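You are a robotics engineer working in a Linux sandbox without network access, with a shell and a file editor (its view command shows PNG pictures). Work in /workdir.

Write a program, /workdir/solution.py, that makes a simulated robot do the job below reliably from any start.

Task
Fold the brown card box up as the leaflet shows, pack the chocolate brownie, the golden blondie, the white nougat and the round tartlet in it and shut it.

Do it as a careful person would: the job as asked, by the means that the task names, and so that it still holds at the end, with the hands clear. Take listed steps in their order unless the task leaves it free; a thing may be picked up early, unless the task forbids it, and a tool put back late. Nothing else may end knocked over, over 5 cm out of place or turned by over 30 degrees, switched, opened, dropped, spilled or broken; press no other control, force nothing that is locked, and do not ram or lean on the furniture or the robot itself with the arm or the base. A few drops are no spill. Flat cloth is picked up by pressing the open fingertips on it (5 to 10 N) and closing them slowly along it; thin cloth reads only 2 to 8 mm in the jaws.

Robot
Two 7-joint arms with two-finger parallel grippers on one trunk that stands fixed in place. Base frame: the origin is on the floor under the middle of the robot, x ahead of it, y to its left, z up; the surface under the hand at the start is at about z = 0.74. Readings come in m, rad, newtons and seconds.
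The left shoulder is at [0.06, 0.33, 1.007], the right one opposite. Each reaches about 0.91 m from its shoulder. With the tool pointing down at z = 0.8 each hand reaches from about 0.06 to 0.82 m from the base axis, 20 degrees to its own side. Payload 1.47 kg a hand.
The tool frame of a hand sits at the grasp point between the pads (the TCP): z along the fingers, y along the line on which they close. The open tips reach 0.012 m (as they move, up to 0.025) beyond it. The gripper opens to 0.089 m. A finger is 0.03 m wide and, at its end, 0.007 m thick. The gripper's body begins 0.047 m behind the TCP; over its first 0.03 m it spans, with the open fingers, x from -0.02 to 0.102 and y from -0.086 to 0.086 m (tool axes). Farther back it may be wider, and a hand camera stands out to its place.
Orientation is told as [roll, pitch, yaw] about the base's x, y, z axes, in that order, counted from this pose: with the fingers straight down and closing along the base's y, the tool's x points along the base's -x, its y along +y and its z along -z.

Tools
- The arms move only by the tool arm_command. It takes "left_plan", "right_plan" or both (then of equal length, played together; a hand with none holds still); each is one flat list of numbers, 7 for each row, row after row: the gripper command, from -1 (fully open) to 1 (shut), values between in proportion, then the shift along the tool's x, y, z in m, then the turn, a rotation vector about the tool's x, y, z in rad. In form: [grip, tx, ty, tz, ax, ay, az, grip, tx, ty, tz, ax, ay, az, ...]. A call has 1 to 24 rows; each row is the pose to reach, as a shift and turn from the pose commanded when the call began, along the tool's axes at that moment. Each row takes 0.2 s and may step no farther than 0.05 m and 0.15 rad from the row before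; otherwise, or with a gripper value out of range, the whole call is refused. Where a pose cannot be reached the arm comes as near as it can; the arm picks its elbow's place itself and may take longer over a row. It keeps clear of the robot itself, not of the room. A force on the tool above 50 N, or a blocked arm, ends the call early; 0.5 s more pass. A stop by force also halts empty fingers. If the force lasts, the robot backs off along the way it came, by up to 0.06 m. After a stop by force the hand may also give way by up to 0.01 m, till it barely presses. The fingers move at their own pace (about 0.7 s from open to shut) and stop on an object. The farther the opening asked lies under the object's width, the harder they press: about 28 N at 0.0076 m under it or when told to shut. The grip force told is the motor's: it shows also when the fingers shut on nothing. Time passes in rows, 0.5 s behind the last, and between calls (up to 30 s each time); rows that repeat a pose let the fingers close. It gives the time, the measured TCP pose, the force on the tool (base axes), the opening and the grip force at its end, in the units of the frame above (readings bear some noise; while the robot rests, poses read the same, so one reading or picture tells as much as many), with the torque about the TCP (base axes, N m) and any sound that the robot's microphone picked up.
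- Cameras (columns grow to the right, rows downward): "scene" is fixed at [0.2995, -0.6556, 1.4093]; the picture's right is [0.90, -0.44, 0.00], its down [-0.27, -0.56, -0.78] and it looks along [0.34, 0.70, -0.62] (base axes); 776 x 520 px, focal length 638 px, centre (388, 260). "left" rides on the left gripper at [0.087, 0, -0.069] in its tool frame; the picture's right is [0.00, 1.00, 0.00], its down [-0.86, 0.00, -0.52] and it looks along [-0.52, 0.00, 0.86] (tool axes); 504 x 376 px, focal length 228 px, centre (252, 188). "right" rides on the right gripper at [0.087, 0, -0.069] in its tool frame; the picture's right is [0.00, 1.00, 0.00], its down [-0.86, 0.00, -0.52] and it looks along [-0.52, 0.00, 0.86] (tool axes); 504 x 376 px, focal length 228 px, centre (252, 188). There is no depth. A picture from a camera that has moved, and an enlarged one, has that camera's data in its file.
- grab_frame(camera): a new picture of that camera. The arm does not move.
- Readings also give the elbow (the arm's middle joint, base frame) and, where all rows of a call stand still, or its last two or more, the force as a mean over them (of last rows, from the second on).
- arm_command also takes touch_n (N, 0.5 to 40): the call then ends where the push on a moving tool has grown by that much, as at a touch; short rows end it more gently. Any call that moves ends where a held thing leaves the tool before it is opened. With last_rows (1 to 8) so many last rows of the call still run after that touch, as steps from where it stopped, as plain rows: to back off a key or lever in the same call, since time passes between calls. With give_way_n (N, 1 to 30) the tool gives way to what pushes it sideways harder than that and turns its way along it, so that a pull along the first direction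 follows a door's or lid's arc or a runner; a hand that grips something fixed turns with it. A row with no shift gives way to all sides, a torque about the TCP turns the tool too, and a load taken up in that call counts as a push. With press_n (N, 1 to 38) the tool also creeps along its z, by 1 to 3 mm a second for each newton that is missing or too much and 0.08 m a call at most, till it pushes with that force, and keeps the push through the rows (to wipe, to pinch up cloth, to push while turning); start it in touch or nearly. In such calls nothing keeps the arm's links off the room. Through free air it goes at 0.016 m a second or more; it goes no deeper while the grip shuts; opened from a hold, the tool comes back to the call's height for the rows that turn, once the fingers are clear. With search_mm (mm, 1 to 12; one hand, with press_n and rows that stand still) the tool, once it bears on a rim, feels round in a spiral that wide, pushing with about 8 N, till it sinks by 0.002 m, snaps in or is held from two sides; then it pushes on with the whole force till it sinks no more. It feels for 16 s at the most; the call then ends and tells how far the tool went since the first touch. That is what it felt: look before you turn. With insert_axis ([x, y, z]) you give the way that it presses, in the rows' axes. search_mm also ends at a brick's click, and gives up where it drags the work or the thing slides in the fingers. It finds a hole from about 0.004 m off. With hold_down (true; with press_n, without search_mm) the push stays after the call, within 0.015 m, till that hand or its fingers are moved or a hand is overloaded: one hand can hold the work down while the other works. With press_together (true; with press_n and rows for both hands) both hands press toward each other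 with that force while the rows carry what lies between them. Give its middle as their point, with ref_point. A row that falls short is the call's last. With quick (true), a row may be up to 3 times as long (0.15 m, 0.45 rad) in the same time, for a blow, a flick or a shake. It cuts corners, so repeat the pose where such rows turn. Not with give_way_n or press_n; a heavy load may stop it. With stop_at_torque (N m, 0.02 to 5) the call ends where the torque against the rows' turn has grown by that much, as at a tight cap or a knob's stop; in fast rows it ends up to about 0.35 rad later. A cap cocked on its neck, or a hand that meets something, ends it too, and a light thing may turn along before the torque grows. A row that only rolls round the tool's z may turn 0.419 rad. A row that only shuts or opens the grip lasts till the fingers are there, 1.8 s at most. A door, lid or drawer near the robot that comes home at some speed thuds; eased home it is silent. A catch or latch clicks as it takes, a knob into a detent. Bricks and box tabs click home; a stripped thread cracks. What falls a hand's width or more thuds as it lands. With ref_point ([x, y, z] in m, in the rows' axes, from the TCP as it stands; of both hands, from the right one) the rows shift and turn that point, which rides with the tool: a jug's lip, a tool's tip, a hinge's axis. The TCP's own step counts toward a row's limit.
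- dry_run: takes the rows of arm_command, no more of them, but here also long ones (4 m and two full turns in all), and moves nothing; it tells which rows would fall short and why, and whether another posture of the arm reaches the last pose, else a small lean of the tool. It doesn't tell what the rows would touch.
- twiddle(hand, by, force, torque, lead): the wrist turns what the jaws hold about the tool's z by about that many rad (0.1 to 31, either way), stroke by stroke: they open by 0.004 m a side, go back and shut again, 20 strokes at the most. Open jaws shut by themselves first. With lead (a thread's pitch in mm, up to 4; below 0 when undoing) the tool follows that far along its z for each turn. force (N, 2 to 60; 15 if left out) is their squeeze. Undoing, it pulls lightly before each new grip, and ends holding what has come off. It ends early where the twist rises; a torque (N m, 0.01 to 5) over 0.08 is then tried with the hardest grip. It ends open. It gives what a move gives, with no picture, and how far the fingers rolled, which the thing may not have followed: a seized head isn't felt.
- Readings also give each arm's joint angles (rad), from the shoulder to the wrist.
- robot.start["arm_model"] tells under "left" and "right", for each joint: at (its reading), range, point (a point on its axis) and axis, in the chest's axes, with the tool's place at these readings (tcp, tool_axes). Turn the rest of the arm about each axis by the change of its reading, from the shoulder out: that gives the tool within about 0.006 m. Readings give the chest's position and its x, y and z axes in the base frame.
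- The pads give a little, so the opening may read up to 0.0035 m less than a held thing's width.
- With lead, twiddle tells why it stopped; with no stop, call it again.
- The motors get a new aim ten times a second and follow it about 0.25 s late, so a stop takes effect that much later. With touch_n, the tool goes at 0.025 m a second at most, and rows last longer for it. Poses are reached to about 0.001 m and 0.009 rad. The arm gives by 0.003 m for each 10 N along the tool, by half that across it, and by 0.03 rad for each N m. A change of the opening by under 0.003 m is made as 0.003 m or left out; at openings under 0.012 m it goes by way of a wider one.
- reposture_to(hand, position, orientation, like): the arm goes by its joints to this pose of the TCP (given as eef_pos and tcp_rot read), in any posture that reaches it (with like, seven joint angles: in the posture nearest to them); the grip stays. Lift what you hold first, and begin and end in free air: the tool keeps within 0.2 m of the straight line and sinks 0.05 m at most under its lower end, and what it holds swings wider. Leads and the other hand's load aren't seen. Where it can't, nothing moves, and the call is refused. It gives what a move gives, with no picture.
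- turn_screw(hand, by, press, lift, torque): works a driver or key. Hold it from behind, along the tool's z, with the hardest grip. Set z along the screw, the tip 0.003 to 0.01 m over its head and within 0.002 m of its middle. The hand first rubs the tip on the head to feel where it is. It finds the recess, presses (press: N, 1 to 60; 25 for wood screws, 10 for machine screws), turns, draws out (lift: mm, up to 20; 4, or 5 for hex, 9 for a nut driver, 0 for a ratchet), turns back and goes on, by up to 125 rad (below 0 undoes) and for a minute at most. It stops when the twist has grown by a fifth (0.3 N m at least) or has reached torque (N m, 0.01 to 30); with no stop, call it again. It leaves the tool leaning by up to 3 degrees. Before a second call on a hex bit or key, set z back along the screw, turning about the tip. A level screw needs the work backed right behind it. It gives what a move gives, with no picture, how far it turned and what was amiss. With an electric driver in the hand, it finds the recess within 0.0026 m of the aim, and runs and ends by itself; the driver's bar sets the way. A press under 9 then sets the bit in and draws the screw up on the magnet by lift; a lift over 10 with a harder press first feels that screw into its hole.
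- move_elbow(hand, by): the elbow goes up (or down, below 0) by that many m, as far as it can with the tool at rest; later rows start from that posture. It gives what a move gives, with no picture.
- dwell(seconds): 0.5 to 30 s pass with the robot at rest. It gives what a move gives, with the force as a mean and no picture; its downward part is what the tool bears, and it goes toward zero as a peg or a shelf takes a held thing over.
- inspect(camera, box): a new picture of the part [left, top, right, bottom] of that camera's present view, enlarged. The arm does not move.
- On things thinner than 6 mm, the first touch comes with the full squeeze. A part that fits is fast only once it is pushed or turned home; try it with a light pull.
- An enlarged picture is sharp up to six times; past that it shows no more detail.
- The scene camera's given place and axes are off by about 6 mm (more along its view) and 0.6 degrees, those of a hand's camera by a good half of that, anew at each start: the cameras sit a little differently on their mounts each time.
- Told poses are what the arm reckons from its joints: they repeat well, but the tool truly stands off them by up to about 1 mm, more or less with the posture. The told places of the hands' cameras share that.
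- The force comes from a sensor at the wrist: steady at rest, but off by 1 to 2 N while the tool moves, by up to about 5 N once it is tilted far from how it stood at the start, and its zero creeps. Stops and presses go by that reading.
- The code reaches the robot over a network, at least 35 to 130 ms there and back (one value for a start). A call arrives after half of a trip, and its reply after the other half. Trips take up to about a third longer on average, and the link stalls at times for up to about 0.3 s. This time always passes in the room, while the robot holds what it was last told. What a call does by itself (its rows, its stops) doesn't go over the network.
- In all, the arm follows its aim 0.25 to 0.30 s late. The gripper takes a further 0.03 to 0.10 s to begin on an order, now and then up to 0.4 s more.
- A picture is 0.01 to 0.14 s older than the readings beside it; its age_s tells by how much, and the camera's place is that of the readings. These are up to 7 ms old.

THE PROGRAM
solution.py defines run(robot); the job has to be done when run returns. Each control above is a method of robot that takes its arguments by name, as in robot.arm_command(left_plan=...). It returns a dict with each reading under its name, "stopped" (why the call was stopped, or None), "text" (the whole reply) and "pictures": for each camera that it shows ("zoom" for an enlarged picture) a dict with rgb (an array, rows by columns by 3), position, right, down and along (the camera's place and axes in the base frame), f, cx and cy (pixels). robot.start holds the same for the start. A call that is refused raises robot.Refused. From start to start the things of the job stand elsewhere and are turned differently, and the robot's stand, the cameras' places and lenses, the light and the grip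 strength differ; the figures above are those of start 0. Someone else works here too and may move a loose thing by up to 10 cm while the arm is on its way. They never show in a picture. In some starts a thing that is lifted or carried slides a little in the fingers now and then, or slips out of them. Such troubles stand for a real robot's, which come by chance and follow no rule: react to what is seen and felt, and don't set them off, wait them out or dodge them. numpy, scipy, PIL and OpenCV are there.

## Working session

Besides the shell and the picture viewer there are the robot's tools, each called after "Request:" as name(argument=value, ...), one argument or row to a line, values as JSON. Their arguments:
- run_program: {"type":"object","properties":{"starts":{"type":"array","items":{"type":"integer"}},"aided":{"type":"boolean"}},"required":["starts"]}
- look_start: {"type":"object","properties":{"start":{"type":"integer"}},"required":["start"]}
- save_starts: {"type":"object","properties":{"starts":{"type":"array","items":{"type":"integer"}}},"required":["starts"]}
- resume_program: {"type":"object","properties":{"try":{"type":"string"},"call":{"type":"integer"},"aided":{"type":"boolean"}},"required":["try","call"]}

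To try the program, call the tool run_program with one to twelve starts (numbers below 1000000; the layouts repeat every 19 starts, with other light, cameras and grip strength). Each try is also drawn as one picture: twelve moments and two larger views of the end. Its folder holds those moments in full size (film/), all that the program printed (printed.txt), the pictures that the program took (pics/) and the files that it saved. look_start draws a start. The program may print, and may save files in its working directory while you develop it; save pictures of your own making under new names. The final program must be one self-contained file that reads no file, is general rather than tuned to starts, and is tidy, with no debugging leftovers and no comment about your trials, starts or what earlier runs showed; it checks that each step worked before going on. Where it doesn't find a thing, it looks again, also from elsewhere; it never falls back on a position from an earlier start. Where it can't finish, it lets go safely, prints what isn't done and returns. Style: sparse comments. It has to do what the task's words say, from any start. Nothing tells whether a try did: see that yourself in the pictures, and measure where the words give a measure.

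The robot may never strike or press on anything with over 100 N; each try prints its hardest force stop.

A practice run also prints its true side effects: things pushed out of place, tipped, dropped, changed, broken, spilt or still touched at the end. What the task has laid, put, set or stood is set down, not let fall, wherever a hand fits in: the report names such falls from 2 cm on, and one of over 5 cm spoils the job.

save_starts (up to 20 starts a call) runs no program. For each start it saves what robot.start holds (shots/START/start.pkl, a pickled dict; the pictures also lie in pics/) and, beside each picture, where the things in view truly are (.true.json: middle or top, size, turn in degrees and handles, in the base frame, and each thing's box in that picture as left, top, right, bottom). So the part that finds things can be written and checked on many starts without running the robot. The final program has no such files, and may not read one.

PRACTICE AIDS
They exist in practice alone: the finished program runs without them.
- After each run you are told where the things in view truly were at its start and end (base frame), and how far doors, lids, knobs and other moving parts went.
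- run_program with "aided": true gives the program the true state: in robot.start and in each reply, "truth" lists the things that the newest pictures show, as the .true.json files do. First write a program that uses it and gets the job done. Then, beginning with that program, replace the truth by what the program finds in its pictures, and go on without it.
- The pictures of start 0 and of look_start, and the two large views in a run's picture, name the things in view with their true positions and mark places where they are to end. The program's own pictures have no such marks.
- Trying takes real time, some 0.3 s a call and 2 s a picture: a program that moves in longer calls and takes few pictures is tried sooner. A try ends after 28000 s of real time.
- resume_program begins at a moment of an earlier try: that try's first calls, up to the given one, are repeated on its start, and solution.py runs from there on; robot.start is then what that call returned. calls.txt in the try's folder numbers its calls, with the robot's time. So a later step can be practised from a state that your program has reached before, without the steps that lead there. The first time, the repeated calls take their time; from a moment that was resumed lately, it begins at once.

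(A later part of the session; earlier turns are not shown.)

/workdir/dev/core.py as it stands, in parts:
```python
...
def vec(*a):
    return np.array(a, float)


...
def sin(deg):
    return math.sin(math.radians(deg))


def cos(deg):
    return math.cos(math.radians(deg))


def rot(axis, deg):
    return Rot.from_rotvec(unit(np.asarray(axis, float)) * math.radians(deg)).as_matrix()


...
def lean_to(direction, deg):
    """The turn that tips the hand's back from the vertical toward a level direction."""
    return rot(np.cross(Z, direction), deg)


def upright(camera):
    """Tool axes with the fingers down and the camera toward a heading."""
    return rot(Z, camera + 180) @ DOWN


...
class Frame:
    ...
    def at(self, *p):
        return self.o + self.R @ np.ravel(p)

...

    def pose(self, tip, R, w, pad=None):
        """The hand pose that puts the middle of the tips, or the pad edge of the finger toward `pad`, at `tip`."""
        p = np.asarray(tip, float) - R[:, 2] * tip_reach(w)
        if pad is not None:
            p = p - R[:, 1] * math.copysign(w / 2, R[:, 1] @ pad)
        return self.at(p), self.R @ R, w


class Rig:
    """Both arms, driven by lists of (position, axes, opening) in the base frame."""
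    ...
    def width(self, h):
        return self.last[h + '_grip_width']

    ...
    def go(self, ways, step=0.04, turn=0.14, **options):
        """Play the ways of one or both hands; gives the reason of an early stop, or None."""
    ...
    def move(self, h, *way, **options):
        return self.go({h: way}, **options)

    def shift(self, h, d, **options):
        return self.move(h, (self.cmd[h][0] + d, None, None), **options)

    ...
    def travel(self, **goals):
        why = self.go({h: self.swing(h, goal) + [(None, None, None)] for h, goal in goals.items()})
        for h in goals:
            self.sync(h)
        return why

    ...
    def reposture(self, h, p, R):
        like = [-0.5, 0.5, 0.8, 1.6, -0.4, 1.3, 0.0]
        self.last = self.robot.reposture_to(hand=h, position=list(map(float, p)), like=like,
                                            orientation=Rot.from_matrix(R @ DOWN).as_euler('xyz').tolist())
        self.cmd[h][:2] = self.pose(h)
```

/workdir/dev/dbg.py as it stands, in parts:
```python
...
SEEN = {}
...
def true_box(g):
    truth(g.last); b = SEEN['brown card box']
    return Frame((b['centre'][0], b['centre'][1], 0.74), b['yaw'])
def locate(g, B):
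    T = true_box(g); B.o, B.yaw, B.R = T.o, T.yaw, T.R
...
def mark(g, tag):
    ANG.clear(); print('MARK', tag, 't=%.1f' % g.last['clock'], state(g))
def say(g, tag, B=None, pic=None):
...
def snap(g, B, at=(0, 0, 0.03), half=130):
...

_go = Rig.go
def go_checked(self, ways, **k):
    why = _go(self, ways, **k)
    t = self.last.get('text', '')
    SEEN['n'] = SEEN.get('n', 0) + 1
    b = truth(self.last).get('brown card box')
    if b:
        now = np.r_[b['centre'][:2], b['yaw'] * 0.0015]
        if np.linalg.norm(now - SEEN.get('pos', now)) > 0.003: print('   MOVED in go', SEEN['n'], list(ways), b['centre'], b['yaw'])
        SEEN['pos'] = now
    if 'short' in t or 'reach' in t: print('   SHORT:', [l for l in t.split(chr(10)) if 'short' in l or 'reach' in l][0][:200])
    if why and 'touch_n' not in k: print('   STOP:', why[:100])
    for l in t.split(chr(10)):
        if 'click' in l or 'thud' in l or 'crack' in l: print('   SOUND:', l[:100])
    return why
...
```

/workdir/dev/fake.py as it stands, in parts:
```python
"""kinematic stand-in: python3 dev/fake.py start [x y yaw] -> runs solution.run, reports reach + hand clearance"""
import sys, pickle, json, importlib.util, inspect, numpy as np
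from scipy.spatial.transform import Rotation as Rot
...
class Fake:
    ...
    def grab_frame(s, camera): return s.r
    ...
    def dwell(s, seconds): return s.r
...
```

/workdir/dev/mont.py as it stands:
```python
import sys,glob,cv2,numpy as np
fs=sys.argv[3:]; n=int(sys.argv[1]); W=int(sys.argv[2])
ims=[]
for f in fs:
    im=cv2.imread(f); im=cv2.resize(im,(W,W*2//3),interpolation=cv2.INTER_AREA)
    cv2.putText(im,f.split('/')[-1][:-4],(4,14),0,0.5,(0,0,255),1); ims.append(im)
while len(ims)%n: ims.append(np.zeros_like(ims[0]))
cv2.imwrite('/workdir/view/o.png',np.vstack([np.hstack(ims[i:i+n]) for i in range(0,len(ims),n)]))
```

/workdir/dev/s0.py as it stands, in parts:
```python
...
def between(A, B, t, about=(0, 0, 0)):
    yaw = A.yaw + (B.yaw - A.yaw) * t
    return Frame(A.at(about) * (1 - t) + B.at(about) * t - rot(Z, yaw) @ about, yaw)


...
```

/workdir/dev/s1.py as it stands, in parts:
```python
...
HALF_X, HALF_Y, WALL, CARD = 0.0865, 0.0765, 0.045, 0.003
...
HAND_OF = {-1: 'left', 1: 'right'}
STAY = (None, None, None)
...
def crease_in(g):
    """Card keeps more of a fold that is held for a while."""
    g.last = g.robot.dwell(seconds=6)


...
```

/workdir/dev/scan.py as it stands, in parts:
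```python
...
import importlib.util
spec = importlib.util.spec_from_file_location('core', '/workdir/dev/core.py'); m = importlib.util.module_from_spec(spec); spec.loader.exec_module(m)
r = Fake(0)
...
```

```bash
cd /workdir && grep -l '"zoom"' -r runs/*/calls.txt 2>/dev/null | head; ls runs | head -12; ls runs/001*/pics runs/002*/pics runs/003*/pics 2>/dev/null | head -60; ls *.png 2>/dev/null
```

```text
002_start16
003_start0
004_start0
005_start2
006_start2
007_start2
008_start2
009_start2
010_start2
011_start2
012_start2
013_start2
runs/002_start16/pics:
000_left.json
000_left.png
000_right.json
000_right.png
000_scene.json
000_scene.png
001_zoom.json
001_zoom.png
002_zoom.json
002_zoom.png
003_zoom.json
003_zoom.png
004_zoom.json
004_zoom.png
005_zoom.json
005_zoom.png
006_zoom.json
006_zoom.png
007_zoom.json
007_zoom.png
008_zoom.json
008_zoom.png
009_zoom.json
009_zoom.png

runs/003_start0/pics:
000_left.json
000_left.png
000_right.json
000_right.png
000_scene.json
000_scene.png
002_zoom.json
002_zoom.png
003_zoom.json
003_zoom.png
004_zoom.json
004_zoom.png
005_zoom.json
005_zoom.png
007_zoom.json
007_zoom.png
008_zoom.json
008_zoom.png
009_zoom.json
009_zoom.png
010_zoom.json
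010_zoom.png
```

View /workdir/runs/034_start0/pics/154_zoom.png

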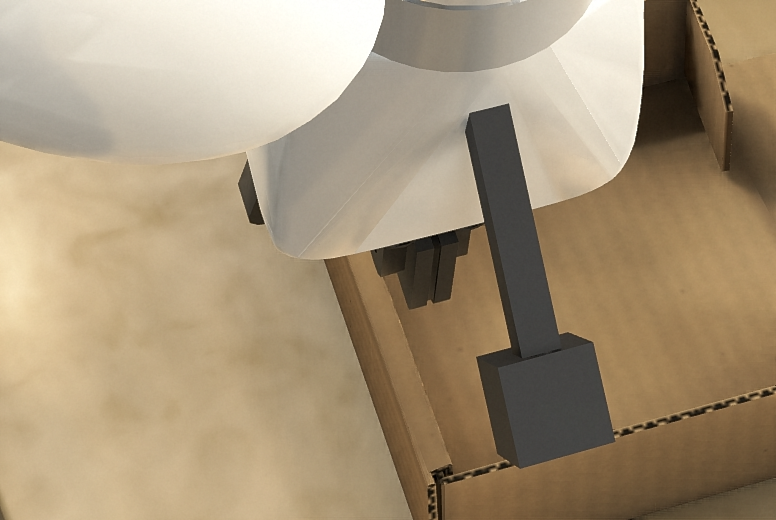

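```bash
cd /workdir && python3 dev/mont.py 3 520 runs/002_start16/pics/00[1-9]_zoom.png
```

```text
(no output)
```

View /workdir/view/o.png

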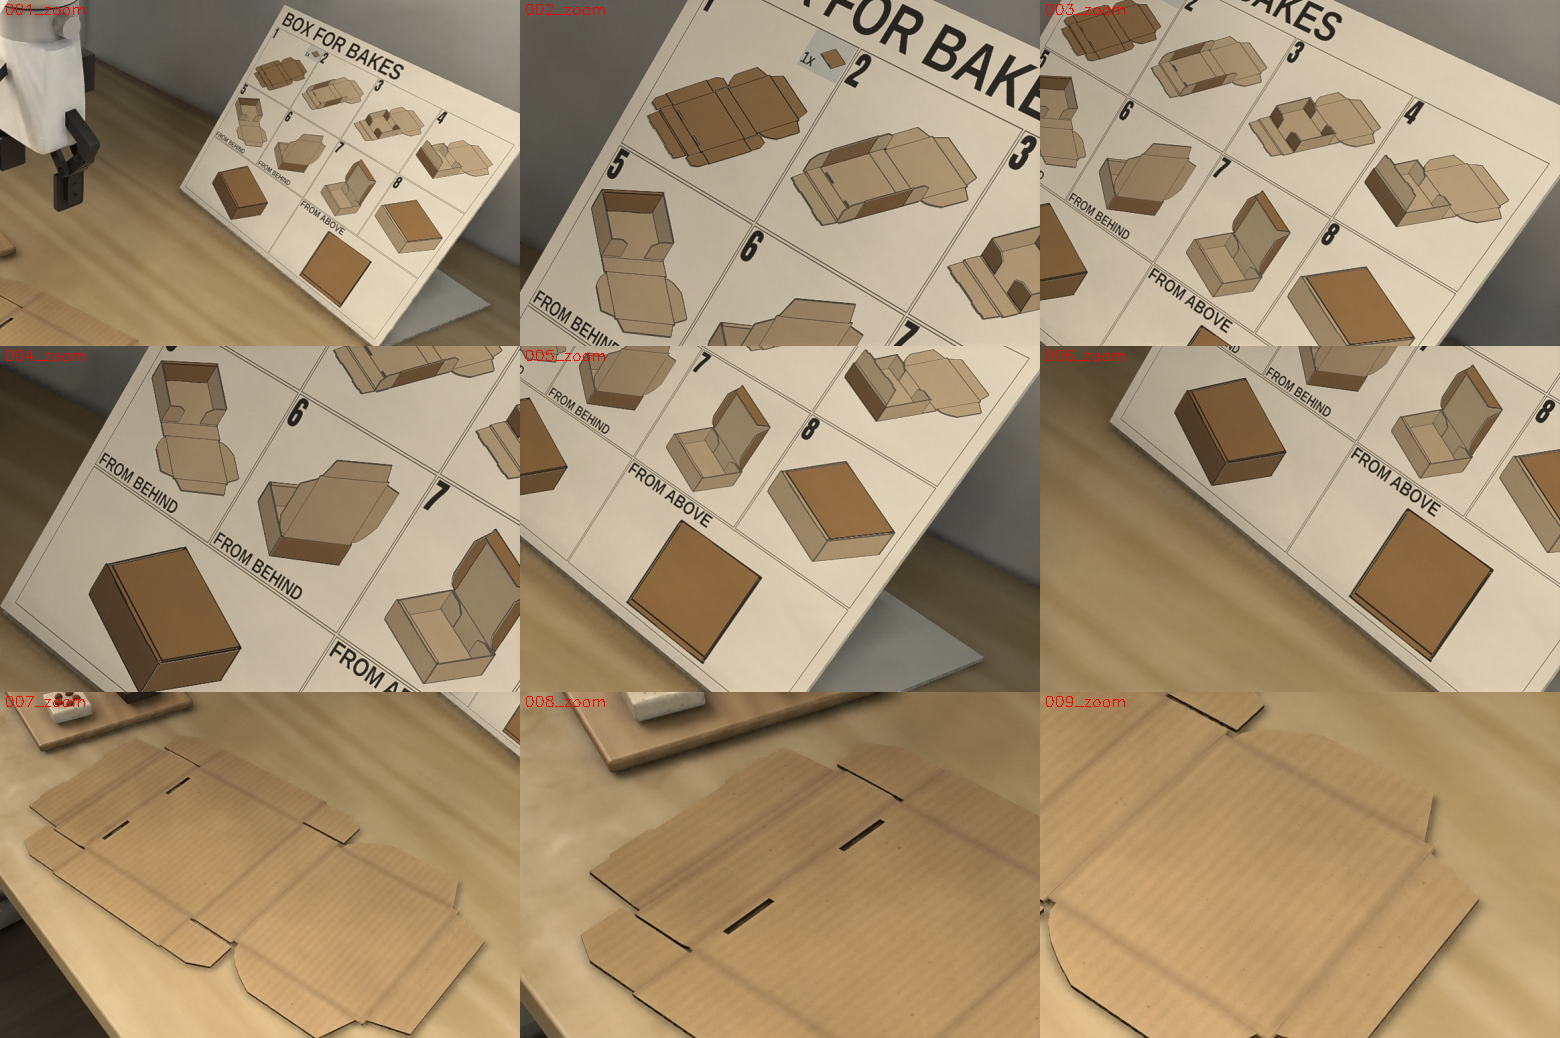

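```bash
cd /workdir
python3 - <<'E'
import re
s=open('/workdir/dev/core.py').read()
s=s.replace('''    def pose(self, tip, R, w, pad=None):''','''    def tipped(self, about, deg):
        F = Frame(self.o, self.yaw)
        F.R = self.R @ rot(X, deg)
        F.o = self.at(about) - F.R @ about
        return F

    def pose(self, tip, R, w, pad=None):''')
open('/workdir/dev/core.py','w').write(s)
E
cat > dev/s3.py <<'E'


BACK, LID, LID_X, PINCH = 0.0445, 0.142, 0.082, 0.014


def lid_axes(back, lid):
    """The lid's crease, the way along the lid and its inward normal, for the angles of the two long creases."""
    a = back + lid
    return vec(0, HALF_Y + BACK * cos(back), CARD / 2 + BACK * sin(back)), vec(0, cos(a), sin(a)), vec(0, -sin(a), cos(a))


def axes(camera, out):
    return np.column_stack([camera, np.cross(-out, camera), -out])


def on_front(B, side, w, rise=0.0):
    R = lean_to(side * X, 30) @ upright(90 + 90 * side)
    return B.pose(vec(side * 0.035, 0.003 - HALF_Y, 0.018) - R[:, 2] * rise, R, w)


def on_wing(B, side, back, fold, w=0.0, off=0.0, lid=0):
    o, along, inward = lid_axes(back, lid)
    out = side * X * cos(fold) + inward * sin(fold)
    return B.pose(o + side * LID_X * X + along * 0.08 + out * (PINCH + off), axes(along, out), w)


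def on_tuck(B, side, back, lid, fold, w=0.0, off=0.0, pad=False):
    o, along, inward = lid_axes(back, lid)
    out = along * cos(fold) + inward * sin(fold)
    return B.pose(o + side * 0.03 * X + along * LID + out * (PINCH + off), axes(side * X, out), w, -inward if pad else None)


def take_front(g, B, side):
    h = HAND_OF[side]
    g.travel(**{h: on_front(B, side, 0.035, 0.08)})
    g.move(h, on_front(B, side, 0.035), step=0.02)
    g.move(h, on_front(B, side, 0), STAY, STAY, STAY); say(g, 'front', B)


def leave_front(g, B, side):
    h = HAND_OF[side]
    g.move(h, on_front(B, side, 0.03), STAY, STAY)
    g.move(h, on_front(B, side, 0.03, 0.16))


def take_wing(g, B, side, back, fold):
    h = HAND_OF[side]
    p, R, w = on_wing(B, side, back, fold, 0.06, 0.06)
    g.travel(**{h: (p + Z * 0.06, R, w)})
    g.move(h, (p, R, w), on_wing(B, side, back, fold, 0.06), step=0.025)
    g.move(h, *[on_wing(B, side, back, fold, w) for w in (0.04, 0.02, 0)], STAY, STAY, STAY); say(g, 'wing', B)


def fold_wing(g, B, side, back, start, most):
    h = HAND_OF[side]
    for part in np.array_split(np.arange(start, most + 1, 5), 3):
        g.move(h, *[on_wing(B, side, back, a) for a in part]); say(g, part[-1], B)
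    snap(g, B, (0, 0.1, 0.08), 200)
    crease_in(g)
    g.move(h, *[on_wing(B, side, back, a) for a in np.linspace(most, 0.6 * most, 8)])
    g.move(h, on_wing(B, side, back, 0.6 * most, 0.03), STAY, STAY)
    g.move(h, on_wing(B, side, back, 0.6 * most, 0.03, 0.1)); say(g, 'left wing', B)


def raise_back(g, B, goal):
    take_front(g, B, -1)
    n = max(2, math.ceil(np.linalg.norm(goal.o - B.o) / 0.015), math.ceil(abs(goal.yaw - B.yaw) / 4))
    g.move('left', *[on_front(between(B, goal, t), -1, 0) for t in np.arange(1, n + 1) / n]); say(g, 'placed', goal)
    B, toe = goal, vec(0, -HALF_Y - CARD / 2, 0)
    g.move('left', *[on_front(B.tipped(toe, a), -1, 0) for a in (4, 8, 12, 16)]); say(g, 'tipped', B)
    take_wing(g, B.tipped(toe, 16), 1, -3, 15)
    steps = [(B.tipped(toe, 16 * (1 - t)), -3 + 43 * t) for t in np.linspace(0, 1, 9)]
    g.go({'left': [on_front(F, -1, 0) for F, _ in steps], 'right': [on_wing(F, 1, a, 15) for F, a in steps]}); say(g, 'down', B)
    g.move('right', *[on_wing(B, 1, a, 15) for a in range(45, 91, 5)]); say(g, 'back', B)
    crease_in(g)
    g.move('right', *[on_wing(B, 1, a, 15) for a in range(85, 49, -5)])


def fold_tuck(g, B, side, most):
    h = HAND_OF[side]
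    def behind(a, off=0.0):
        o, along, inward = lid_axes(a, 0)
        return B.pose(o + side * 0.03 * X + along * (LID + 0.038) - Z * (0.022 - off), lean_to(Y, 10) @ upright(90 - 90 * side), 0.06, Y)
    g.travel(**{h: behind(42, 0.08)})
    g.move(h, *[behind(a) for a in range(42, 81, 6)], on_tuck(B, side, 74, 7, 2, 0.06, pad=True), step=0.025); say(g, 'pulled', B)
    g.move(h, *[on_tuck(B, side, 74, 7, 2, w, pad=True) for w in (0.045, 0.03, 0.015, 0)], STAY, STAY, STAY); say(g, 'tuck', B)
    def turned(t, w=0.0, off=0.0):
        return on_tuck(B, side, 74 - 30 * min(1, t * 1.5), 7 - 7 * t, most * t, w, off)
    for part in np.array_split(np.linspace(0, 1, 24), 3):
        g.move(h, *[turned(t) for t in part]); say(g, round(part[-1] * most), B)
    snap(g, B, (0, 0.1, 0.08), 200)
    crease_in(g)
    g.move(h, *[on_tuck(B, side, 46, 0, a) for a in np.linspace(most, 0.6 * most, 8)])
    g.move(h, on_tuck(B, side, 46, 0, 0.6 * most, 0.03), STAY, STAY)
    g.move(h, on_tuck(B, side, 46, 0, 0.6 * most, 0.03, 0.08)); say(g, 'left tuck', B)


def lid_flaps(g, B, goal):
    raise_back(g, B, goal)
    B = goal
    fold_wing(g, B, 1, 50, 15, 130)
    fold_tuck(g, B, 1, 130)
    leave_front(g, B, -1)
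    take_front(g, B, 1)
    take_wing(g, B, -1, 48, 15)
    fold_wing(g, B, -1, 48, 15, 130)
E
cat > dev/r6.py <<'E'


def run(robot):
    g = Rig(robot)
    g.last = {**g.last, 'truth': robot.grab_frame(camera='scene')['truth']}
    B = true_box(g)
    if g.last['clock'] < 1:
        for h, y in (('left', 0.25), ('right', -0.3)):
            g.reposture(h, (0.45, y, 0.98), upright(0))
    g.travel(right=(vec(0.45, -0.4, 0.98), upright(0), 0.04))
    import os
    goal = Frame((float(os.environ.get('GX', 0.5)), float(os.environ.get('GY', -0.13)), 0.74), -90)
    lid_flaps(g, B, goal)
    mark(g, 'flaps')
E
dev/mk.sh dev/core.py dev/dbg.py dev/s0.py dev/s1.py dev/s2.py dev/s3.py dev/r6.py; for gx in 0.42 0.48 0.54; do echo GX $gx; GX=$gx python3 dev/fake.py 0; done
```

```text
GX 0.42
   !! fold_wing:569<lid_flaps:613<run:631 GAP 1 ARM -44
   !! fold_wing:572<lid_flaps:613<run:631 GAP 2 ARM -44
   !! fold_tuck:602<lid_flaps:614<run:631 GAP 2 ARM -14
   !! fold_tuck:605<lid_flaps:614<run:631 GAP 1 ARM -9
   !! fold_wing:569<lid_flaps:618<run:631 REACH left 74mm GAP 2 ARM -27 LIM ['l6']
   !! fold_wing:572<lid_flaps:618<run:631 REACH left 74mm GAP 2 ARM -27 LIM ['l6']
MARK flaps t=91.0  box[0.552, -0.172, 0.741] -98.0 0
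time 91 calls 44
GX 0.48
   !! fold_wing:569<lid_flaps:613<run:631 GAP 1 ARM -39
   !! fold_wing:572<lid_flaps:613<run:631 GAP 2 ARM -37
   !! fold_tuck:596<lid_flaps:614<run:631 REACH right 16mm
   !! fold_tuck:597<lid_flaps:614<run:631 REACH right 10mm
   !! fold_tuck:602<lid_flaps:614<run:631 GAP 2 ARM -20
   !! fold_tuck:605<lid_flaps:614<run:631 GAP 1 ARM -17
   !! fold_wing:569<lid_flaps:618<run:631 REACH left 113mm GAP 2 ARM -27 LIM ['l6']
   !! fold_wing:572<lid_flaps:618<run:631 REACH left 1472mm GAP 2 ARM -28 LIM ['l6', 'l1', 'l2', 'l4', 'l7', 'l3', 'l5']
   !! fold_wing:573<lid_flaps:618<run:631 REACH left 700mm LIM ['l1', 'l2', 'l3', 'l4', 'l5', 'l6']
   !! fold_wing:574<lid_flaps:618<run:631 REACH left 696mm LIM ['l1', 'l2', 'l3', 'l4', 'l5', 'l6']
MARK flaps t=90.2  box[0.552, -0.172, 0.741] -98.0 0
time 90 calls 44
GX 0.54
   !! fold_wing:569<lid_flaps:613<run:631 GAP 1 ARM -36
   !! fold_wing:572<lid_flaps:613<run:631 GAP 2 ARM -36
   !! fold_tuck:596<lid_flaps:614<run:631 REACH right 66mm
   !! fold_tuck:597<lid_flaps:614<run:631 REACH right 290mm LIM ['r4']
   !! fold_tuck:598<lid_flaps:614<run:631 REACH right 264mm LIM ['r4']
   !! fold_tuck:602<lid_flaps:614<run:631 REACH right 525mm LIM ['r4']
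   !! fold_tuck:602<lid_flaps:614<run:631 REACH right 794mm LIM ['r4', 'r2']
   !! fold_tuck:602<lid_flaps:614<run:631 REACH right 995mm GAP 2 LIM ['r2', 'r4']
   !! fold_tuck:605<lid_flaps:614<run:631 REACH right 1002mm GAP 1 LIM ['r4', 'r2']
   !! fold_tuck:606<lid_flaps:614<run:631 REACH right 918mm LIM ['r2', 'r4', 'r7']
   !! fold_tuck:607<lid_flaps:614<run:631 REACH right 1334mm LIM ['r2', 'r4', 'r7']
   !! take_front:547<lid_flaps:616<run:631 REACH right 1202mm LIM ['r1', 'r2', 'r4', 'r6', 'r7', 'r3', 'r5']
   !! take_front:547<lid_flaps:616<run:631 REACH right 618mm LIM ['r1', 'r2', 'r3', 'r4', 'r5', 'r6', 'r7']
   !! take_front:548<lid_flaps:616<run:631 REACH right 613mm LIM ['r1', 'r2', 'r3', 'r4', 'r5', 'r6', 'r7']
   !! take_front:549<lid_flaps:616<run:631 REACH right 580mm LIM ['r1', 'r2', 'r3', 'r4', 'r5', 'r6', 'r7']
   !! fold_wing:569<lid_flaps:618<run:631 REACH left 145mm GAP 2 ARM -28 LIM ['l6']
   !! fold_wing:572<lid_flaps:618<run:631 REACH left 1498mm GAP 2 ARM -28 LIM ['l6', 'l1', 'l4', 'l7']
   !! fold_wing:573<lid_flaps:618<run:631 REACH left 1504mm LIM ['l1', 'l4', 'l6', 'l7', 'l2']
   !! fold_wing:574<lid_flaps:618<run:631 REACH left 1502mm LIM ['l1', 'l2', 'l4', 'l5', 'l6', 'l7', 'l3']
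MARK flaps t=89.6  box[0.552, -0.172, 0.741] -98.0 0
time 90 calls 44/workdir/solution.py:259: UserWarning: Gimbal lock detected. Setting third angle to zero since it is not possible to uniquely determine all angles.
  why = _go(self, ways, **k)
/workdir/solution.py:259: UserWarning: Gimbal lock detected. Setting third angle to zero since it is not possible to uniquely determine all angles.
  why = _go(self, ways, **k)
/workdir/solution.py:259: UserWarning: Gimbal lock detected. Setting third angle to zero since it is not possible to uniquely determine all angles.
  why = _go(self, ways, **k)
```

```bash
cd /workdir && cat > dev/s3.py <<'E'


BACK, LID, LID_X, FLAP_LEN = 0.0445, 0.142, 0.082, 0.038
TOE = vec(0, -HALF_Y - CARD / 2, 0)
REST = 50


def lid_axes(back, lid):
    """The lid's crease, the way along the lid and its inward normal, for the angles of the two long creases."""
    a = back + lid
    return vec(0, HALF_Y + BACK * cos(back), CARD / 2 + BACK * sin(back)), vec(0, cos(a), sin(a)), vec(0, -sin(a), cos(a))


def slanted(out, along, slant):
    """Tool axes for a pinch on a flap, the hand's back turned from the flap's way toward `along`."""
    back, camera = out * cos(slant) + along * sin(slant), along * cos(slant) - out * sin(slant)
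    return np.column_stack([camera, np.cross(-back, camera), -back])


def on_front(B, w=0.0, rise=0.0):
    R = lean_to(-X, 30) @ upright(0)
    return B.pose(vec(-0.03, 0.003 - HALF_Y, 0.018) - R[:, 2] * rise, R, w)


def on_wing(B, side, back, fold, w=0.0, off=0.0, lid=0):
    o, along, inward = lid_axes(back, lid)
    out = side * X * cos(fold) + inward * sin(fold)
    R = slanted(out, along, 45)
    return B.pose(o + side * LID_X * X + along * 0.092 + out * 0.021 - R[:, 2] * off, R, w)


def on_tuck(B, back, lid, fold, w=0.0, off=0.0):
    o, along, inward = lid_axes(back, lid)
    out = along * cos(fold) + inward * sin(fold)
    R = slanted(out, X, 25)
    return B.pose(o + along * LID + out * 0.016 - R[:, 2] * off, R, w)


def station(x, y, yaw, tip=0.0):
    """The tray with the foot of its front wall at (x, y), tipped forward about it."""
    return Frame(vec(x, y, 0.74) - rot(Z, yaw) @ TOE, yaw).tipped(TOE, tip)


def glide(a, b):
    a, b = np.array(a, float), np.array(b, float)
    n = max(2, math.ceil(np.abs((b - a) / (0.02, 0.02, 5, 5, 5, 7)[:len(a)]).max()))
    return [a + (b - a) * t for t in np.arange(1, n + 1) / n]


def carry(g, a, b):
    g.move('left', *[on_front(station(*s)) for s in glide(a, b)])
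    return b


def pinch(g, at):
    p, R, w = at(0.055, 0.07)
    g.travel(right=(p + Z * 0.03, R, w))
    g.move('right', (p, R, w), at(0.055, 0), step=0.025)
    g.move('right', *[at(w, 0) for w in (0.04, 0.025, 0.01, 0)], STAY, STAY, STAY)


def unpinch(g, at):
    g.move('right', at(0.03, 0), STAY, STAY, at(0.03, 0.09))


def fold_wing(g, S, side, start, most):
    B = station(*S)
    for part in np.array_split(np.arange(start, most + 1, 5), 3):
        g.move('right', *[on_wing(B, side, REST, a) for a in part]); say(g, part[-1])
    snap(g, B, (0, 0.1, 0.08), 200)
    crease_in(g)
    g.move('right', *[on_wing(B, side, REST, a) for a in np.linspace(most, 0.6 * most, 8)])
    unpinch(g, lambda w, off: on_wing(B, side, REST, 0.6 * most, w, off)); say(g, 'left wing')


def lid_flaps(g, B, x, P):
    g.travel(left=on_front(B, 0.035, 0.08))
    g.move('left', on_front(B, 0.035), step=0.02)
    g.move('left', on_front(B), STAY, STAY, STAY); say(g, 'front')
    S = carry(g, (*B.at(TOE)[:2], B.yaw, 0), (x + 0.03, P['y1'], P['yaw1'], 0))
    S = carry(g, S, (*S[:3], P['T1'])); say(g, 'tipped')
    pinch(g, lambda w, off: on_wing(station(*S), 1, -3, 10, w, off)); say(g, 'pinched')
    def both(a, b, at):
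        steps = glide(a, b)
        g.go({'left': [on_front(station(*s[:4])) for s in steps], 'right': [at(station(*s[:4]), *s[4:]) for s in steps]})
        return b
    wing = lambda F, back: on_wing(F, 1, back, 10)
    state = both((*S, -3), (*S[:3], 0, 90), wing); say(g, 'back up')
    snap(g, station(*S), (0, 0.1, 0.08), 200)
    crease_in(g)
    S = both(state, (x, P['y2'], P['yaw2'], P['T2'], REST), wing)[:4]; say(g, 'eased')
    fold_wing(g, S, 1, 10, 125)
    g.shift('right', Z * 0.05)
    S = carry(g, S, (x, P['y3'], P['yaw3'], P['T3']))
    pinch(g, lambda w, off: on_wing(station(*S), -1, REST, 25, w, off)); say(g, 'pinched')
    fold_wing(g, S, -1, 25, 125)
    S = carry(g, S, (x, P['y4'], P['yaw4'], P['T4']))
    pinch(g, lambda w, off: on_tuck(station(*S), REST, 0, 15, w, off)); say(g, 'pinched')
    tuck = lambda F, back, fold, w=0.0, off=0.0: on_tuck(F, back, 0, fold, w, off)
    state = both((*S, REST, 15), (*S[:3], 10, 45, 75), tuck); say(g, 'tuck')
    state = both(state, (*S[:3], 0, 40, 135), tuck); say(g, 'tuck')
    snap(g, station(*S), (0, 0.1, 0.08), 200)
    crease_in(g)
    both(state, (*S[:3], 0, REST - 3, 80), tuck)
    B = station(*S[:3])
    unpinch(g, lambda w, off: tuck(B, REST - 3, 80, w, off)); say(g, 'tuck left')
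    return B
E
cat > dev/r6.py <<'E'


def run(robot):
    g = Rig(robot)
    g.last = {**g.last, 'truth': robot.grab_frame(camera='scene')['truth']}
    B = true_box(g)
    if g.last['clock'] < 1:
        for h, y in (('left', 0.25), ('right', -0.3)):
            g.reposture(h, (0.45, y, 0.98), upright(0))
    g.travel(right=(vec(0.42, -0.42, 1.05), upright(0), 0.04))
    import os
    P = dict(y1=-0.15, yaw1=-115, T1=50, y2=-0.15, yaw2=-100, T2=30, y3=-0.25, yaw3=-85, T3=35, y4=-0.18, yaw4=-95, T4=35)
    P.update(eval(os.environ.get('P', '{}')))
    B = lid_flaps(g, B, float(os.environ.get('GX', 0.42)), P)
    mark(g, 'flaps')
E
sed -i 's/^import sys, pickle/import warnings; warnings.simplefilter("ignore")\nimport sys, pickle/' dev/fake.py
dev/mk.sh dev/core.py dev/dbg.py dev/s0.py dev/s1.py dev/s2.py dev/s3.py dev/r6.py; grep -n "def lid_flaps" solution.py; for gx in 0.34 0.40 0.47; do echo GX $gx; GX=$gx python3 dev/fake.py 0; done
```

```text
588:def lid_flaps(g, B, x, P):
GX 0.34
   !! carry:563<lid_flaps:593<run:633 LOW 9
   !! both:597<lid_flaps:600<run:633 LOW 12
MARK flaps t=78.4  box[0.552, -0.172, 0.741] -98.0 0
time 78 calls 36
GX 0.40
   !! carry:563<lid_flaps:593<run:633 LOW 9
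   !! both:597<lid_flaps:600<run:633 LOW 12
   !! pinch:570<lid_flaps:607<run:633 ARM 10
MARK flaps t=78.0  box[0.552, -0.172, 0.741] -98.0 0
time 78 calls 36
GX 0.47
   !! carry:563<lid_flaps:593<run:633 LOW 9
   !! both:597<lid_flaps:600<run:633 LOW 12
   !! pinch:570<lid_flaps:607<run:633 ARM 7
   !! pinch:571<lid_flaps:607<run:633 ARM 8
   !! both:597<lid_flaps:613<run:633 ARM -2
   !! both:597<lid_flaps:616<run:633 ARM 1
MARK flaps t=78.0  box[0.552, -0.172, 0.741] -98.0 0
time 78 calls 36
```

```bash
cd /workdir && cat > dev/s4.py <<'E'


def behind_lid(B, back, lid, rise=0.0):
    """The right hand's shut fingers, their narrow side against the outside of the lid."""
    o, along, inward = lid_axes(back, lid)
    touch = o + along * LID - Z * 0.015 if back + lid < 90 else o + along * (LID - 0.015)
    return B.pose(touch - inward * CARD / 2 + vec(0.02, 0.015, rise), lean_to(X, 10) @ upright(90), 0)


def before_front(B, y, z):
    return B.pose((-0.03, y - 0.005, z), lean_to(-Y, 45) @ lean_to(-X, 20) @ upright(180), 0)


def shut(g, B):
    g.travel(left=before_front(B, -0.1, 0.1), right=behind_lid(B, 38, 0, 0.1))
    g.go({'left': [before_front(B, -0.095, 0.02), before_front(B, -0.079, 0.02)], 'right': [behind_lid(B, 38, 0)]}, step=0.02)
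    g.move('right', *[behind_lid(B, 38 + 52 * t, 8 * t) for t in np.linspace(0, 1, 10)]); say(g, 'up', B)
    for a in (20, 30, 40, 50, 58, 66):
        g.move('right', behind_lid(B, 90, a - 5), behind_lid(B, 90, a), step=0.008); say(g, a, B)
    snap(g, B, (0, 0, 0.05), 150)
    g.move('left', before_front(B, -0.095, 0.02), before_front(B, -0.095, 0.064), before_front(B, -0.07, 0.064), before_front(B, -0.062, 0.064), step=0.008); say(g, 'tuck', B)
    g.go({'right': [behind_lid(B, 90, a) for a in (70, 74, 78)], 'left': [before_front(B, -0.064, z) for z in (0.061, 0.058, 0.055)]}); say(g, 78, B)
    snap(g, B, (0, 0, 0.05), 150)
    g.move('left', before_front(B, -0.11, 0.06))
    for a in (84, 88, 90, 91):
        g.move('right', behind_lid(B, 90, a), step=0.005); say(g, a, B)
    crease_in(g)
    g.shift('right', Z * 0.1, step=0.01); mark(g, 'shut')
    g.travel(left=(vec(0.4, 0.2, 1.0), upright(0), 0), right=(vec(0.35, -0.5, 1.0), upright(0), 0))
    g.last = g.robot.dwell(seconds=10)
    snap(g, B, (0, 0, 0.03), 130); say(g, 'end', B, 'scene')
E
python3 - <<'E'
s=open('/workdir/dev/r6.py').read()
s=s.replace("T1=50","T1=45")
s+='''    g.move('left', on_front(B, 0.03), STAY, STAY, on_front(B, 0.03, 0.09))
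    locate(g, B) if g.last['clock'] > 200 else None
    shut(g, B)
'''
open('/workdir/dev/r6.py','w').write(s)
E
dev/mk.sh dev/core.py dev/dbg.py dev/s0.py dev/s1.py dev/s2.py dev/s3.py dev/s4.py dev/r6.py; for gx in 0.42; do echo GX $gx; GX=$gx python3 dev/fake.py 0; done
```

```text
GX 0.42
   !! carry:563<lid_flaps:593<run:664 LOW 16
   !! both:597<lid_flaps:600<run:664 LOW 19
   !! pinch:570<lid_flaps:607<run:664 ARM 8
   !! both:597<lid_flaps:613<run:664 ARM -6
   !! both:597<lid_flaps:616<run:664 ARM -7
MARK flaps t=78.0  box[0.552, -0.172, 0.741] -98.0 0
MARK shut t=108.5 
time 112 calls 56
```

Request:
resume_program(
  try="034_start0",
  call=123,
  aided=true,
)

```text
start 0: the program ran to its end; ended at 414 s after 71 calls; force stops 0; side effects: none; picture: runs/036_start0/film.png
truly, at the start (base frame, m): brown card box middle [0.552, -0.172, 0.741], turned -98.0 degrees; chocolate brownie middle [0.665, 0.176, 0.76], turned 151.0 degrees; brown card box inside top [0.553, -0.172, 0.743], turned -98.0 degrees; golden blondie middle [0.589, 0.224, 0.76], turned 141.0 degrees; white nougat middle [0.617, 0.1, 0.76], turned 144.0 degrees; round tartlet middle [0.541, 0.148, 0.76], turned 147.0 degrees; square board middle [0.603, 0.162, 0.745], turned 147.0 degrees; brown card box inner wall middle [0.403, -0.151, 0.741], turned to 0.0 degrees (shut 90.0, open 0.0); brown card box wall top middle [0.428, -0.154, 0.741], turned to -0.0 degrees (shut 90.0, open 0.0); brown card box left front ear middle [0.466, -0.05, 0.741], turned to -0.0 degrees (shut 90.0, open 0.0); brown card box front wall middle [0.453, -0.158, 0.741], turned to -0.0 degrees (shut 90.0, open 0.0); brown card box right front ear middle [0.436, -0.266, 0.741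], turned to -0.0 degrees (shut 90.0, open 0.0); brown card box left side middle [0.567, -0.063, 0.741], turned to 0.0 degrees (shut 90.0, open 0.0); brown card box right side middle [0.537, -0.28, 0.741], turned to 0.0 degrees (shut 90.0, open 0.0); brown card box left back ear middle [0.664, -0.077, 0.741], turned to 0.0 degrees (shut 90.0, open 0.0); brown card box back wall middle [0.65, -0.185, 0.741], turned to -0.0 degrees (shut 90.0, open 0.0)
truly, at the end (base frame, m): brown card box middle [0.498, -0.188, 0.741], turned -96.0 degrees; brown card box right side middle [0.49, -0.275, 0.764], turned to 88.8 degrees (shut 90.0, open 0.0); brown card box wall top middle [0.425, -0.181, 0.787], turned to 75.0 degrees (shut 90.0, open 0.0); brown card box left side middle [0.507, -0.102, 0.764], turned to 88.8 degrees (shut 90.0, open 0.0); brown card box right back ear middle [0.563, -0.257, 0.764], turned to 94.1 degrees (shut 90.0, open 0.0); brown card box left front ear middle [0.431, -0.123, 0.765], turned to 89.6 degrees (shut 90.0, open 0.0); brown card box inner wall middle [0.429, -0.181, 0.766], turned to 103.8 degrees (shut 90.0, open 0.0); brown card box front wall middle [0.422, -0.18, 0.764], turned to 89.6 degrees (shut 90.0, open 0.0); brown card box right lid wing middle [0.655, -0.291, 0.823], turned to 72.8 degrees (shut 90.0, open 0.0); brown card box left back ear middle [0.575, -0.134, 0.764], turned to 95.6 degrees (shut 90.0, open 0.0)
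truly, parts that move: brown card box inner wall turns from 90 (shut) to 0 (open) degrees: 0 at the start, 0 to 103.8 on the way, 103.8 at the end; brown card box wall top turns from 90 (shut) to 0 (open) degrees: -0 at the start, -0 to 78.9 on the way, 75 at the end; brown card box left front ear turns from 90 (shut) to 0 (open) degrees: -0 at the start, -0 to 89.7 on the way, 89.6 at the end; brown card box front wall turns from 90 (shut) to 0 (open) degrees: -0 at the start, -0 to 90.2 on the way, 89.6 at the end; brown card box right front ear turns from 90 (shut) to 0 (open) degrees: -0 at the start, -0 to 89.7 on the way, 89.6 at the end; brown card box left side turns from 90 (shut) to 0 (open) degrees: 0 at the start, 0 to 88.8 on the way, 88.8 at the end; brown card box right side turns from 90 (shut) to 0 (open) degrees: 0 at the start, 0 to 88.8 on the way, 88.8 at the end; brown card box left back ear turns from 90 (shut) to 0 (open) degrees: 0 at the start, 0 to 95.7 on the way, 95.6 at the end
front: fw=90 iw=102 lbe=96 lfe=90 ls=89 rbe=94 rfe=90 rs=89 wt=79 box[0.549, -0.172, 0.742] -98.0 0 |l F[ 0 -1  2] e[-1  0  1] w10 
   MOVED in go 5 ['left'] [0.519, -0.184, 0.742] -115.0
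   MOVED in go 6 ['left'] [0.501, -0.173, 0.795] -115.0
tipped: bw=-2 box[0.501, -0.173, 0.795] -115.0 45 
pinched: bw=-0 lid=-2 rlw=9 box[0.5, -0.174, 0.796] -115.0 45 
   MOVED in go 10 ['left', 'right'] [0.52, -0.183, 0.742] -115.0
back up: bw=86 lid=4 box[0.52, -0.183, 0.742] -115.0 0 |l F[-2  2  4] e[-1  1  2] w10 |r F[ 1 -4  0] e[ 1 -1  1] w3 
   MOVED in go 11 ['left', 'right'] [0.488, -0.162, 0.78] -100.0
eased: lid=-0 box[0.488, -0.162, 0.78] -100.0 30 |l F[1 2 2] e[0 1 1] w10 |r F[ 0 -3 -1] e[1 0 0] w3 
45: rlw=44 box[0.486, -0.162, 0.781] -100.0 30 |l F[-1  1  3] e[-1  1  2] w10 |r F[ 1 -3 -1] e[0 0 1] w3 
85: rlw=85 box[0.487, -0.163, 0.78] -100.0 30 |l F[0 1 3] e[0 1 2] w10 |r F[ 1 -3  0] e[0 0 0] w3 
125: rlw=125 box[0.487, -0.162, 0.781] -100.0 31 |l F[0 1 2] e[0 1 1] w10 |r F[ 1 -2 -1] e[1 0 1] w3 
left wing: rlw=73 box[0.487, -0.163, 0.779] -100.0 30 |l F[0 0 3] e[0 0 1] w10 
   MOVED in go 18 ['left'] [0.484, -0.245, 0.785] -85.0
   MOVED in go 20 ['right'] [0.482, -0.251, 0.784] -87.0
   MOVED in go 21 ['right'] [0.485, -0.245, 0.785] -86.0
pinched:  box[0.485, -0.245, 0.785] -86.0 35 |l F[ 0 -1  4] e[0 1 1] w10 
55:  box[0.484, -0.245, 0.785] -86.0 35 |l F[0 0 4] e[0 1 1] w10 
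90:  |l F[0 0 4] e[-1  1  1] w10 
125:  |l F[0 0 4] e[-1  1  2] w10 
left wing: bw=44 box[0.484, -0.246, 0.785] -86.0 35 |l F[ 0 -2  3] e[-1  1  1] w10 
   MOVED in go 27 ['left'] [0.484, -0.186, 0.785] -95.0
pinched: iw=103 lid=2 wt=76 box[0.486, -0.186, 0.781] -95.0 31 |l F[2 0 5] e[1 1 3] w10 |r F[ 0 -1  7] e[ 1 -1  5] w0 
   MOVED in go 31 ['left', 'right'] [0.496, -0.188, 0.754] -95.0
tuck: lid=0 box[0.496, -0.188, 0.754] -95.0 10 |l F[ 0 -1  5] e[-1  0  3] w10 
tuck: bw=40 box[0.497, -0.189, 0.742] -95.0 0 |l F[0 0 4] e[-1  0  3] w10 |r F[ 1 -2  0] e[-1  0  0] w0 
tuck left:  box[0.497, -0.188, 0.741] -95.0 0 |l F[-1  1  7] e[0 0 3] w10 
MARK flaps t=357.9 bw=40 fw=90 iw=104 lbe=96 lfe=90 ls=89 rfe=90 rlw=73 rs=89 wt=77
up: bw=35 rbe=94 wt=75 box[0.498, -0.188, 0.741] -96.0 0 
20:  
30:  
40:  
50:  
58:  
66:  
tuck:  
78:  |l F[1 0 3] e[0 0 1] w0 
84:  
88:  
90:  
91:  
MARK shut t=399.1 bw=35 fw=90 iw=104 lbe=96 lfe=90 ls=89 rbe=94 rfe=90 rlw=73 rs=89 wt=75
end:
```

View /workdir/runs/036_start0/film.png

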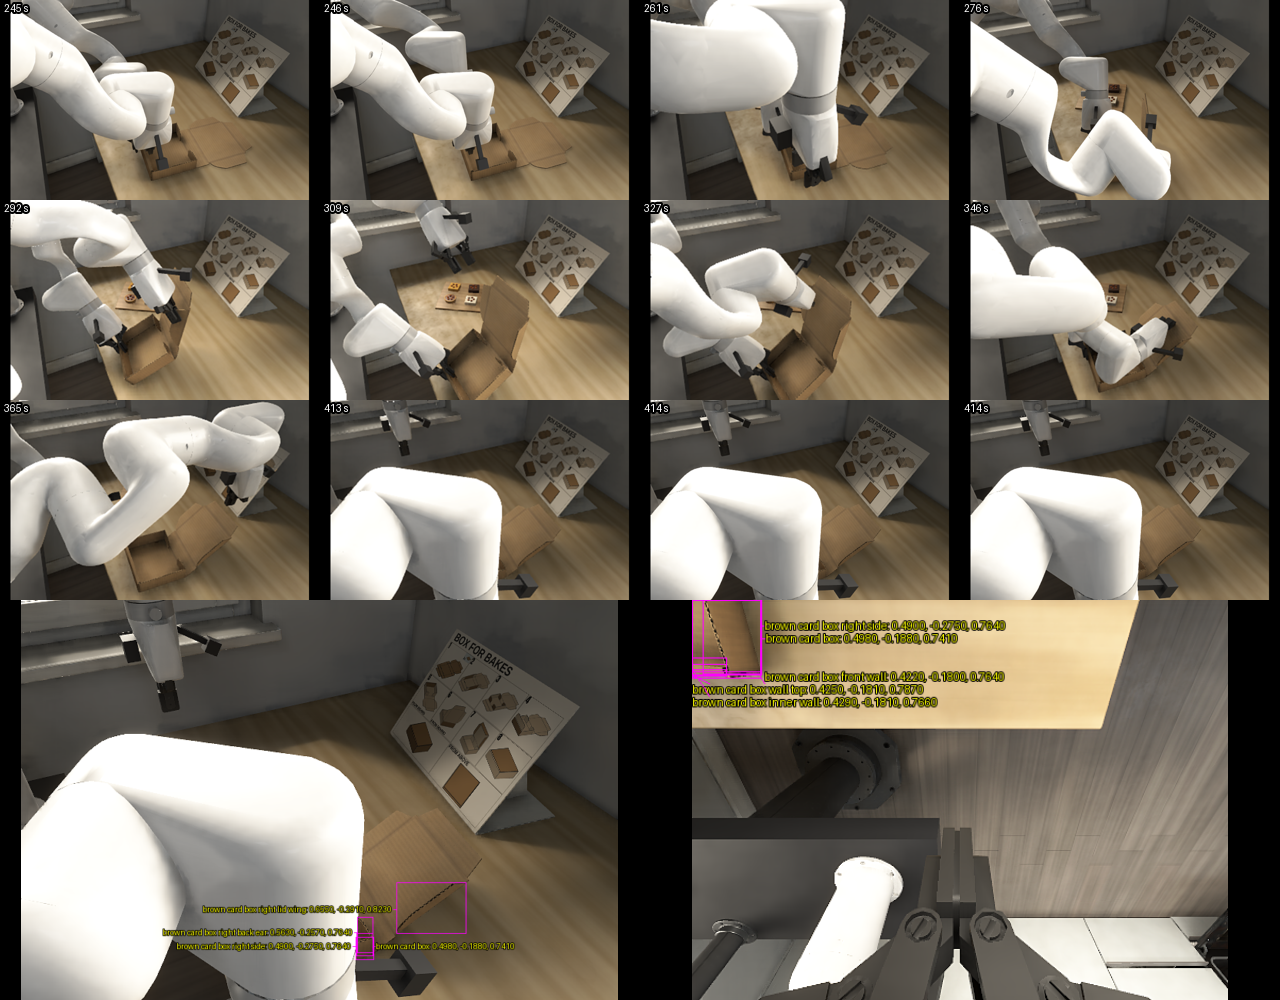

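```bash
cd /workdir && ls runs/036_start0/pics; sed -n '120,200p' runs/036_start0/calls.txt | cut -c1-150 | head -50
```

```text
157_scene.json
157_scene.png
171_scene.json
171_scene.png
172_zoom.json
172_zoom.png
179_zoom.json
179_zoom.png
192_zoom.json
192_zoom.png
204_zoom.json
204_zoom.png
220_zoom.json
220_zoom.png
224_zoom.json
224_zoom.png
235_zoom.json
235_zoom.png
236_scene.json
236_scene.png
120 240.9 s inspect
121 242.6 s arm_command
122 244.8 s arm_command
123 246.0 s arm_command
124 246.1 s grab_frame
125 250.0 s arm_command
126 254.2 s arm_command
127 256.5 s arm_command
128 258.9 s arm_command
129 260.8 s arm_command
130 262.3 s arm_command
131 264.7 s arm_command
132 267.3 s arm_command
133 268.9 s arm_command
134 271.6 s arm_command
135 276.0 s arm_command
136 276.1 s grab_frame
137 276.2 s inspect
138 282.9 s dwell
139 285.1 s arm_command
140 287.4 s arm_command
141 289.6 s arm_command
142 291.9 s arm_command
143 292.0 s inspect
144 298.6 s dwell
145 300.9 s arm_command
146 303.1 s arm_command
147 304.1 s arm_command
148 306.1 s arm_command
149 309.4 s arm_command
150 311.0 s arm_command
151 314.1 s arm_command
152 316.1 s arm_command
153 318.1 s arm_command
154 320.1 s arm_command
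155 320.2 s inspect
156 326.9 s dwell
157 329.1 s arm_command
158 331.1 s arm_command
159 332.5 s arm_command
160 336.4 s arm_command
161 338.2 s arm_command
162 341.3 s arm_command
163 343.9 s arm_command
164 346.4 s arm_command
165 346.6 s inspect
166 353.2 s dwell
167 355.6 s arm_command
168 357.9 s arm_command
169 360.4 s arm_command
```

```bash
cd /workdir
python3 - <<'E'
s=open('/workdir/dev/s3.py').read()
s=s.replace("REST = 50","REST = 45")
s=s.replace("""    p, R, w = at(0.055, 0.07)
    g.travel(right=(p + Z * 0.03, R, w))
    g.move('right', (p, R, w), at(0.055, 0), step=0.025)
    g.move('right', *[at(w, 0) for w in (0.04, 0.025, 0.01, 0)], STAY, STAY, STAY)""","""    p, R, w = at(0.08, 0.06)
    g.travel(right=(p + Z * 0.03, R, w))
    g.move('right', (p, R, w), at(0.08, 0), step=0.025)
    g.move('right', *[at(w, 0) for w in (0.065, 0.05, 0.035, 0.02, 0)], STAY, STAY, STAY)""")
s=s.replace("on_wing(station(*S), -1, REST, 25, w, off)","on_wing(station(*S), -1, REST, 10, w, off)").replace("fold_wing(g, S, -1, 25, 125)","fold_wing(g, S, -1, 10, 125)\n    g.shift('right', Z * 0.08)")
s=s.replace("REST, 0, 15, w, off","REST, 0, 5, w, off").replace("both((*S, REST, 15)","both((*S, REST, 5)")
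s=s.replace("    snap(g, B, (0, 0.1, 0.08), 200)\n","").replace("    snap(g, station(*S), (0, 0.1, 0.08), 200)\n","")
open('/workdir/dev/s3.py','w').write(s)
s=open('/workdir/dev/s4.py').read()
s=s.replace("behind_lid(B, 38, 0","behind_lid(B, 30, 0").replace("38 + 52 * t","30 + 60 * t").replace("vec(0.35, -0.5, 1.0)","vec(0.42, -0.1, 1.05)").replace("vec(0.4, 0.2, 1.0)","vec(0.4, 0.25, 1.0)")
open('/workdir/dev/s4.py','w').write(s)
s=open('/workdir/dev/r6.py').read()
s=s.replace("T3=35","T3=38").replace("T4=35","T4=40")
open('/workdir/dev/r6.py','w').write(s)
s=open('/workdir/dev/dbg.py').read()
s=s.replace("if np.linalg.norm(now - SEEN.get('pos', now)) > 0.003:","if np.linalg.norm(now - SEEN.get('pos', now)) > 0.003 and self.width('left') not in Carry and not b['tilt']:")
s=s.replace("_go = Rig.go","class Carry:\n    def __contains__(s, w): return 0.006 < w < 0.013\nCarry = Carry()\n_go = Rig.go")
open('/workdir/dev/dbg.py','w').write(s)
E
dev/mk.sh dev/core.py dev/dbg.py dev/s0.py dev/s1.py dev/s2.py dev/s3.py dev/s4.py dev/r6.py; for gx in 0.42 0.47; do echo GX $gx; GX=$gx python3 dev/fake.py 0; done
```

```text
GX 0.42
   !! carry:566<lid_flaps:595<run:665 LOW 16
   !! both:599<lid_flaps:602<run:665 LOW 19
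   !! pinch:573<lid_flaps:608<run:665 ARM 2
   !! pinch:574<lid_flaps:608<run:665 ARM 4
   !! fold_wing:584<lid_flaps:609<run:665 ARM 7
   !! both:599<lid_flaps:615<run:665 ARM -6
   !! both:599<lid_flaps:617<run:665 ARM -7
MARK flaps t=80.9  box[0.552, -0.172, 0.741] -98.0 0
MARK shut t=111.4 
time 114 calls 57
GX 0.47
   !! carry:566<lid_flaps:595<run:665 LOW 16
   !! both:599<lid_flaps:602<run:665 LOW 19
   !! pinch:573<lid_flaps:608<run:665 ARM 7
   !! pinch:574<lid_flaps:608<run:665 ARM 9
   !! fold_wing:584<lid_flaps:609<run:665 ARM 8
   !! both:599<lid_flaps:615<run:665 ARM -4
   !! both:599<lid_flaps:617<run:665 ARM -1
MARK flaps t=80.9  box[0.552, -0.172, 0.741] -98.0 0
   !! shut:635<run:669 REACH right 31mm
   !! shut:635<run:669 REACH right 31mm
   !! shut:636<run:669 REACH right 27mm
   !! shut:637<run:669 REACH right 15mm
MARK shut t=111.4 
time 114 calls 57
```

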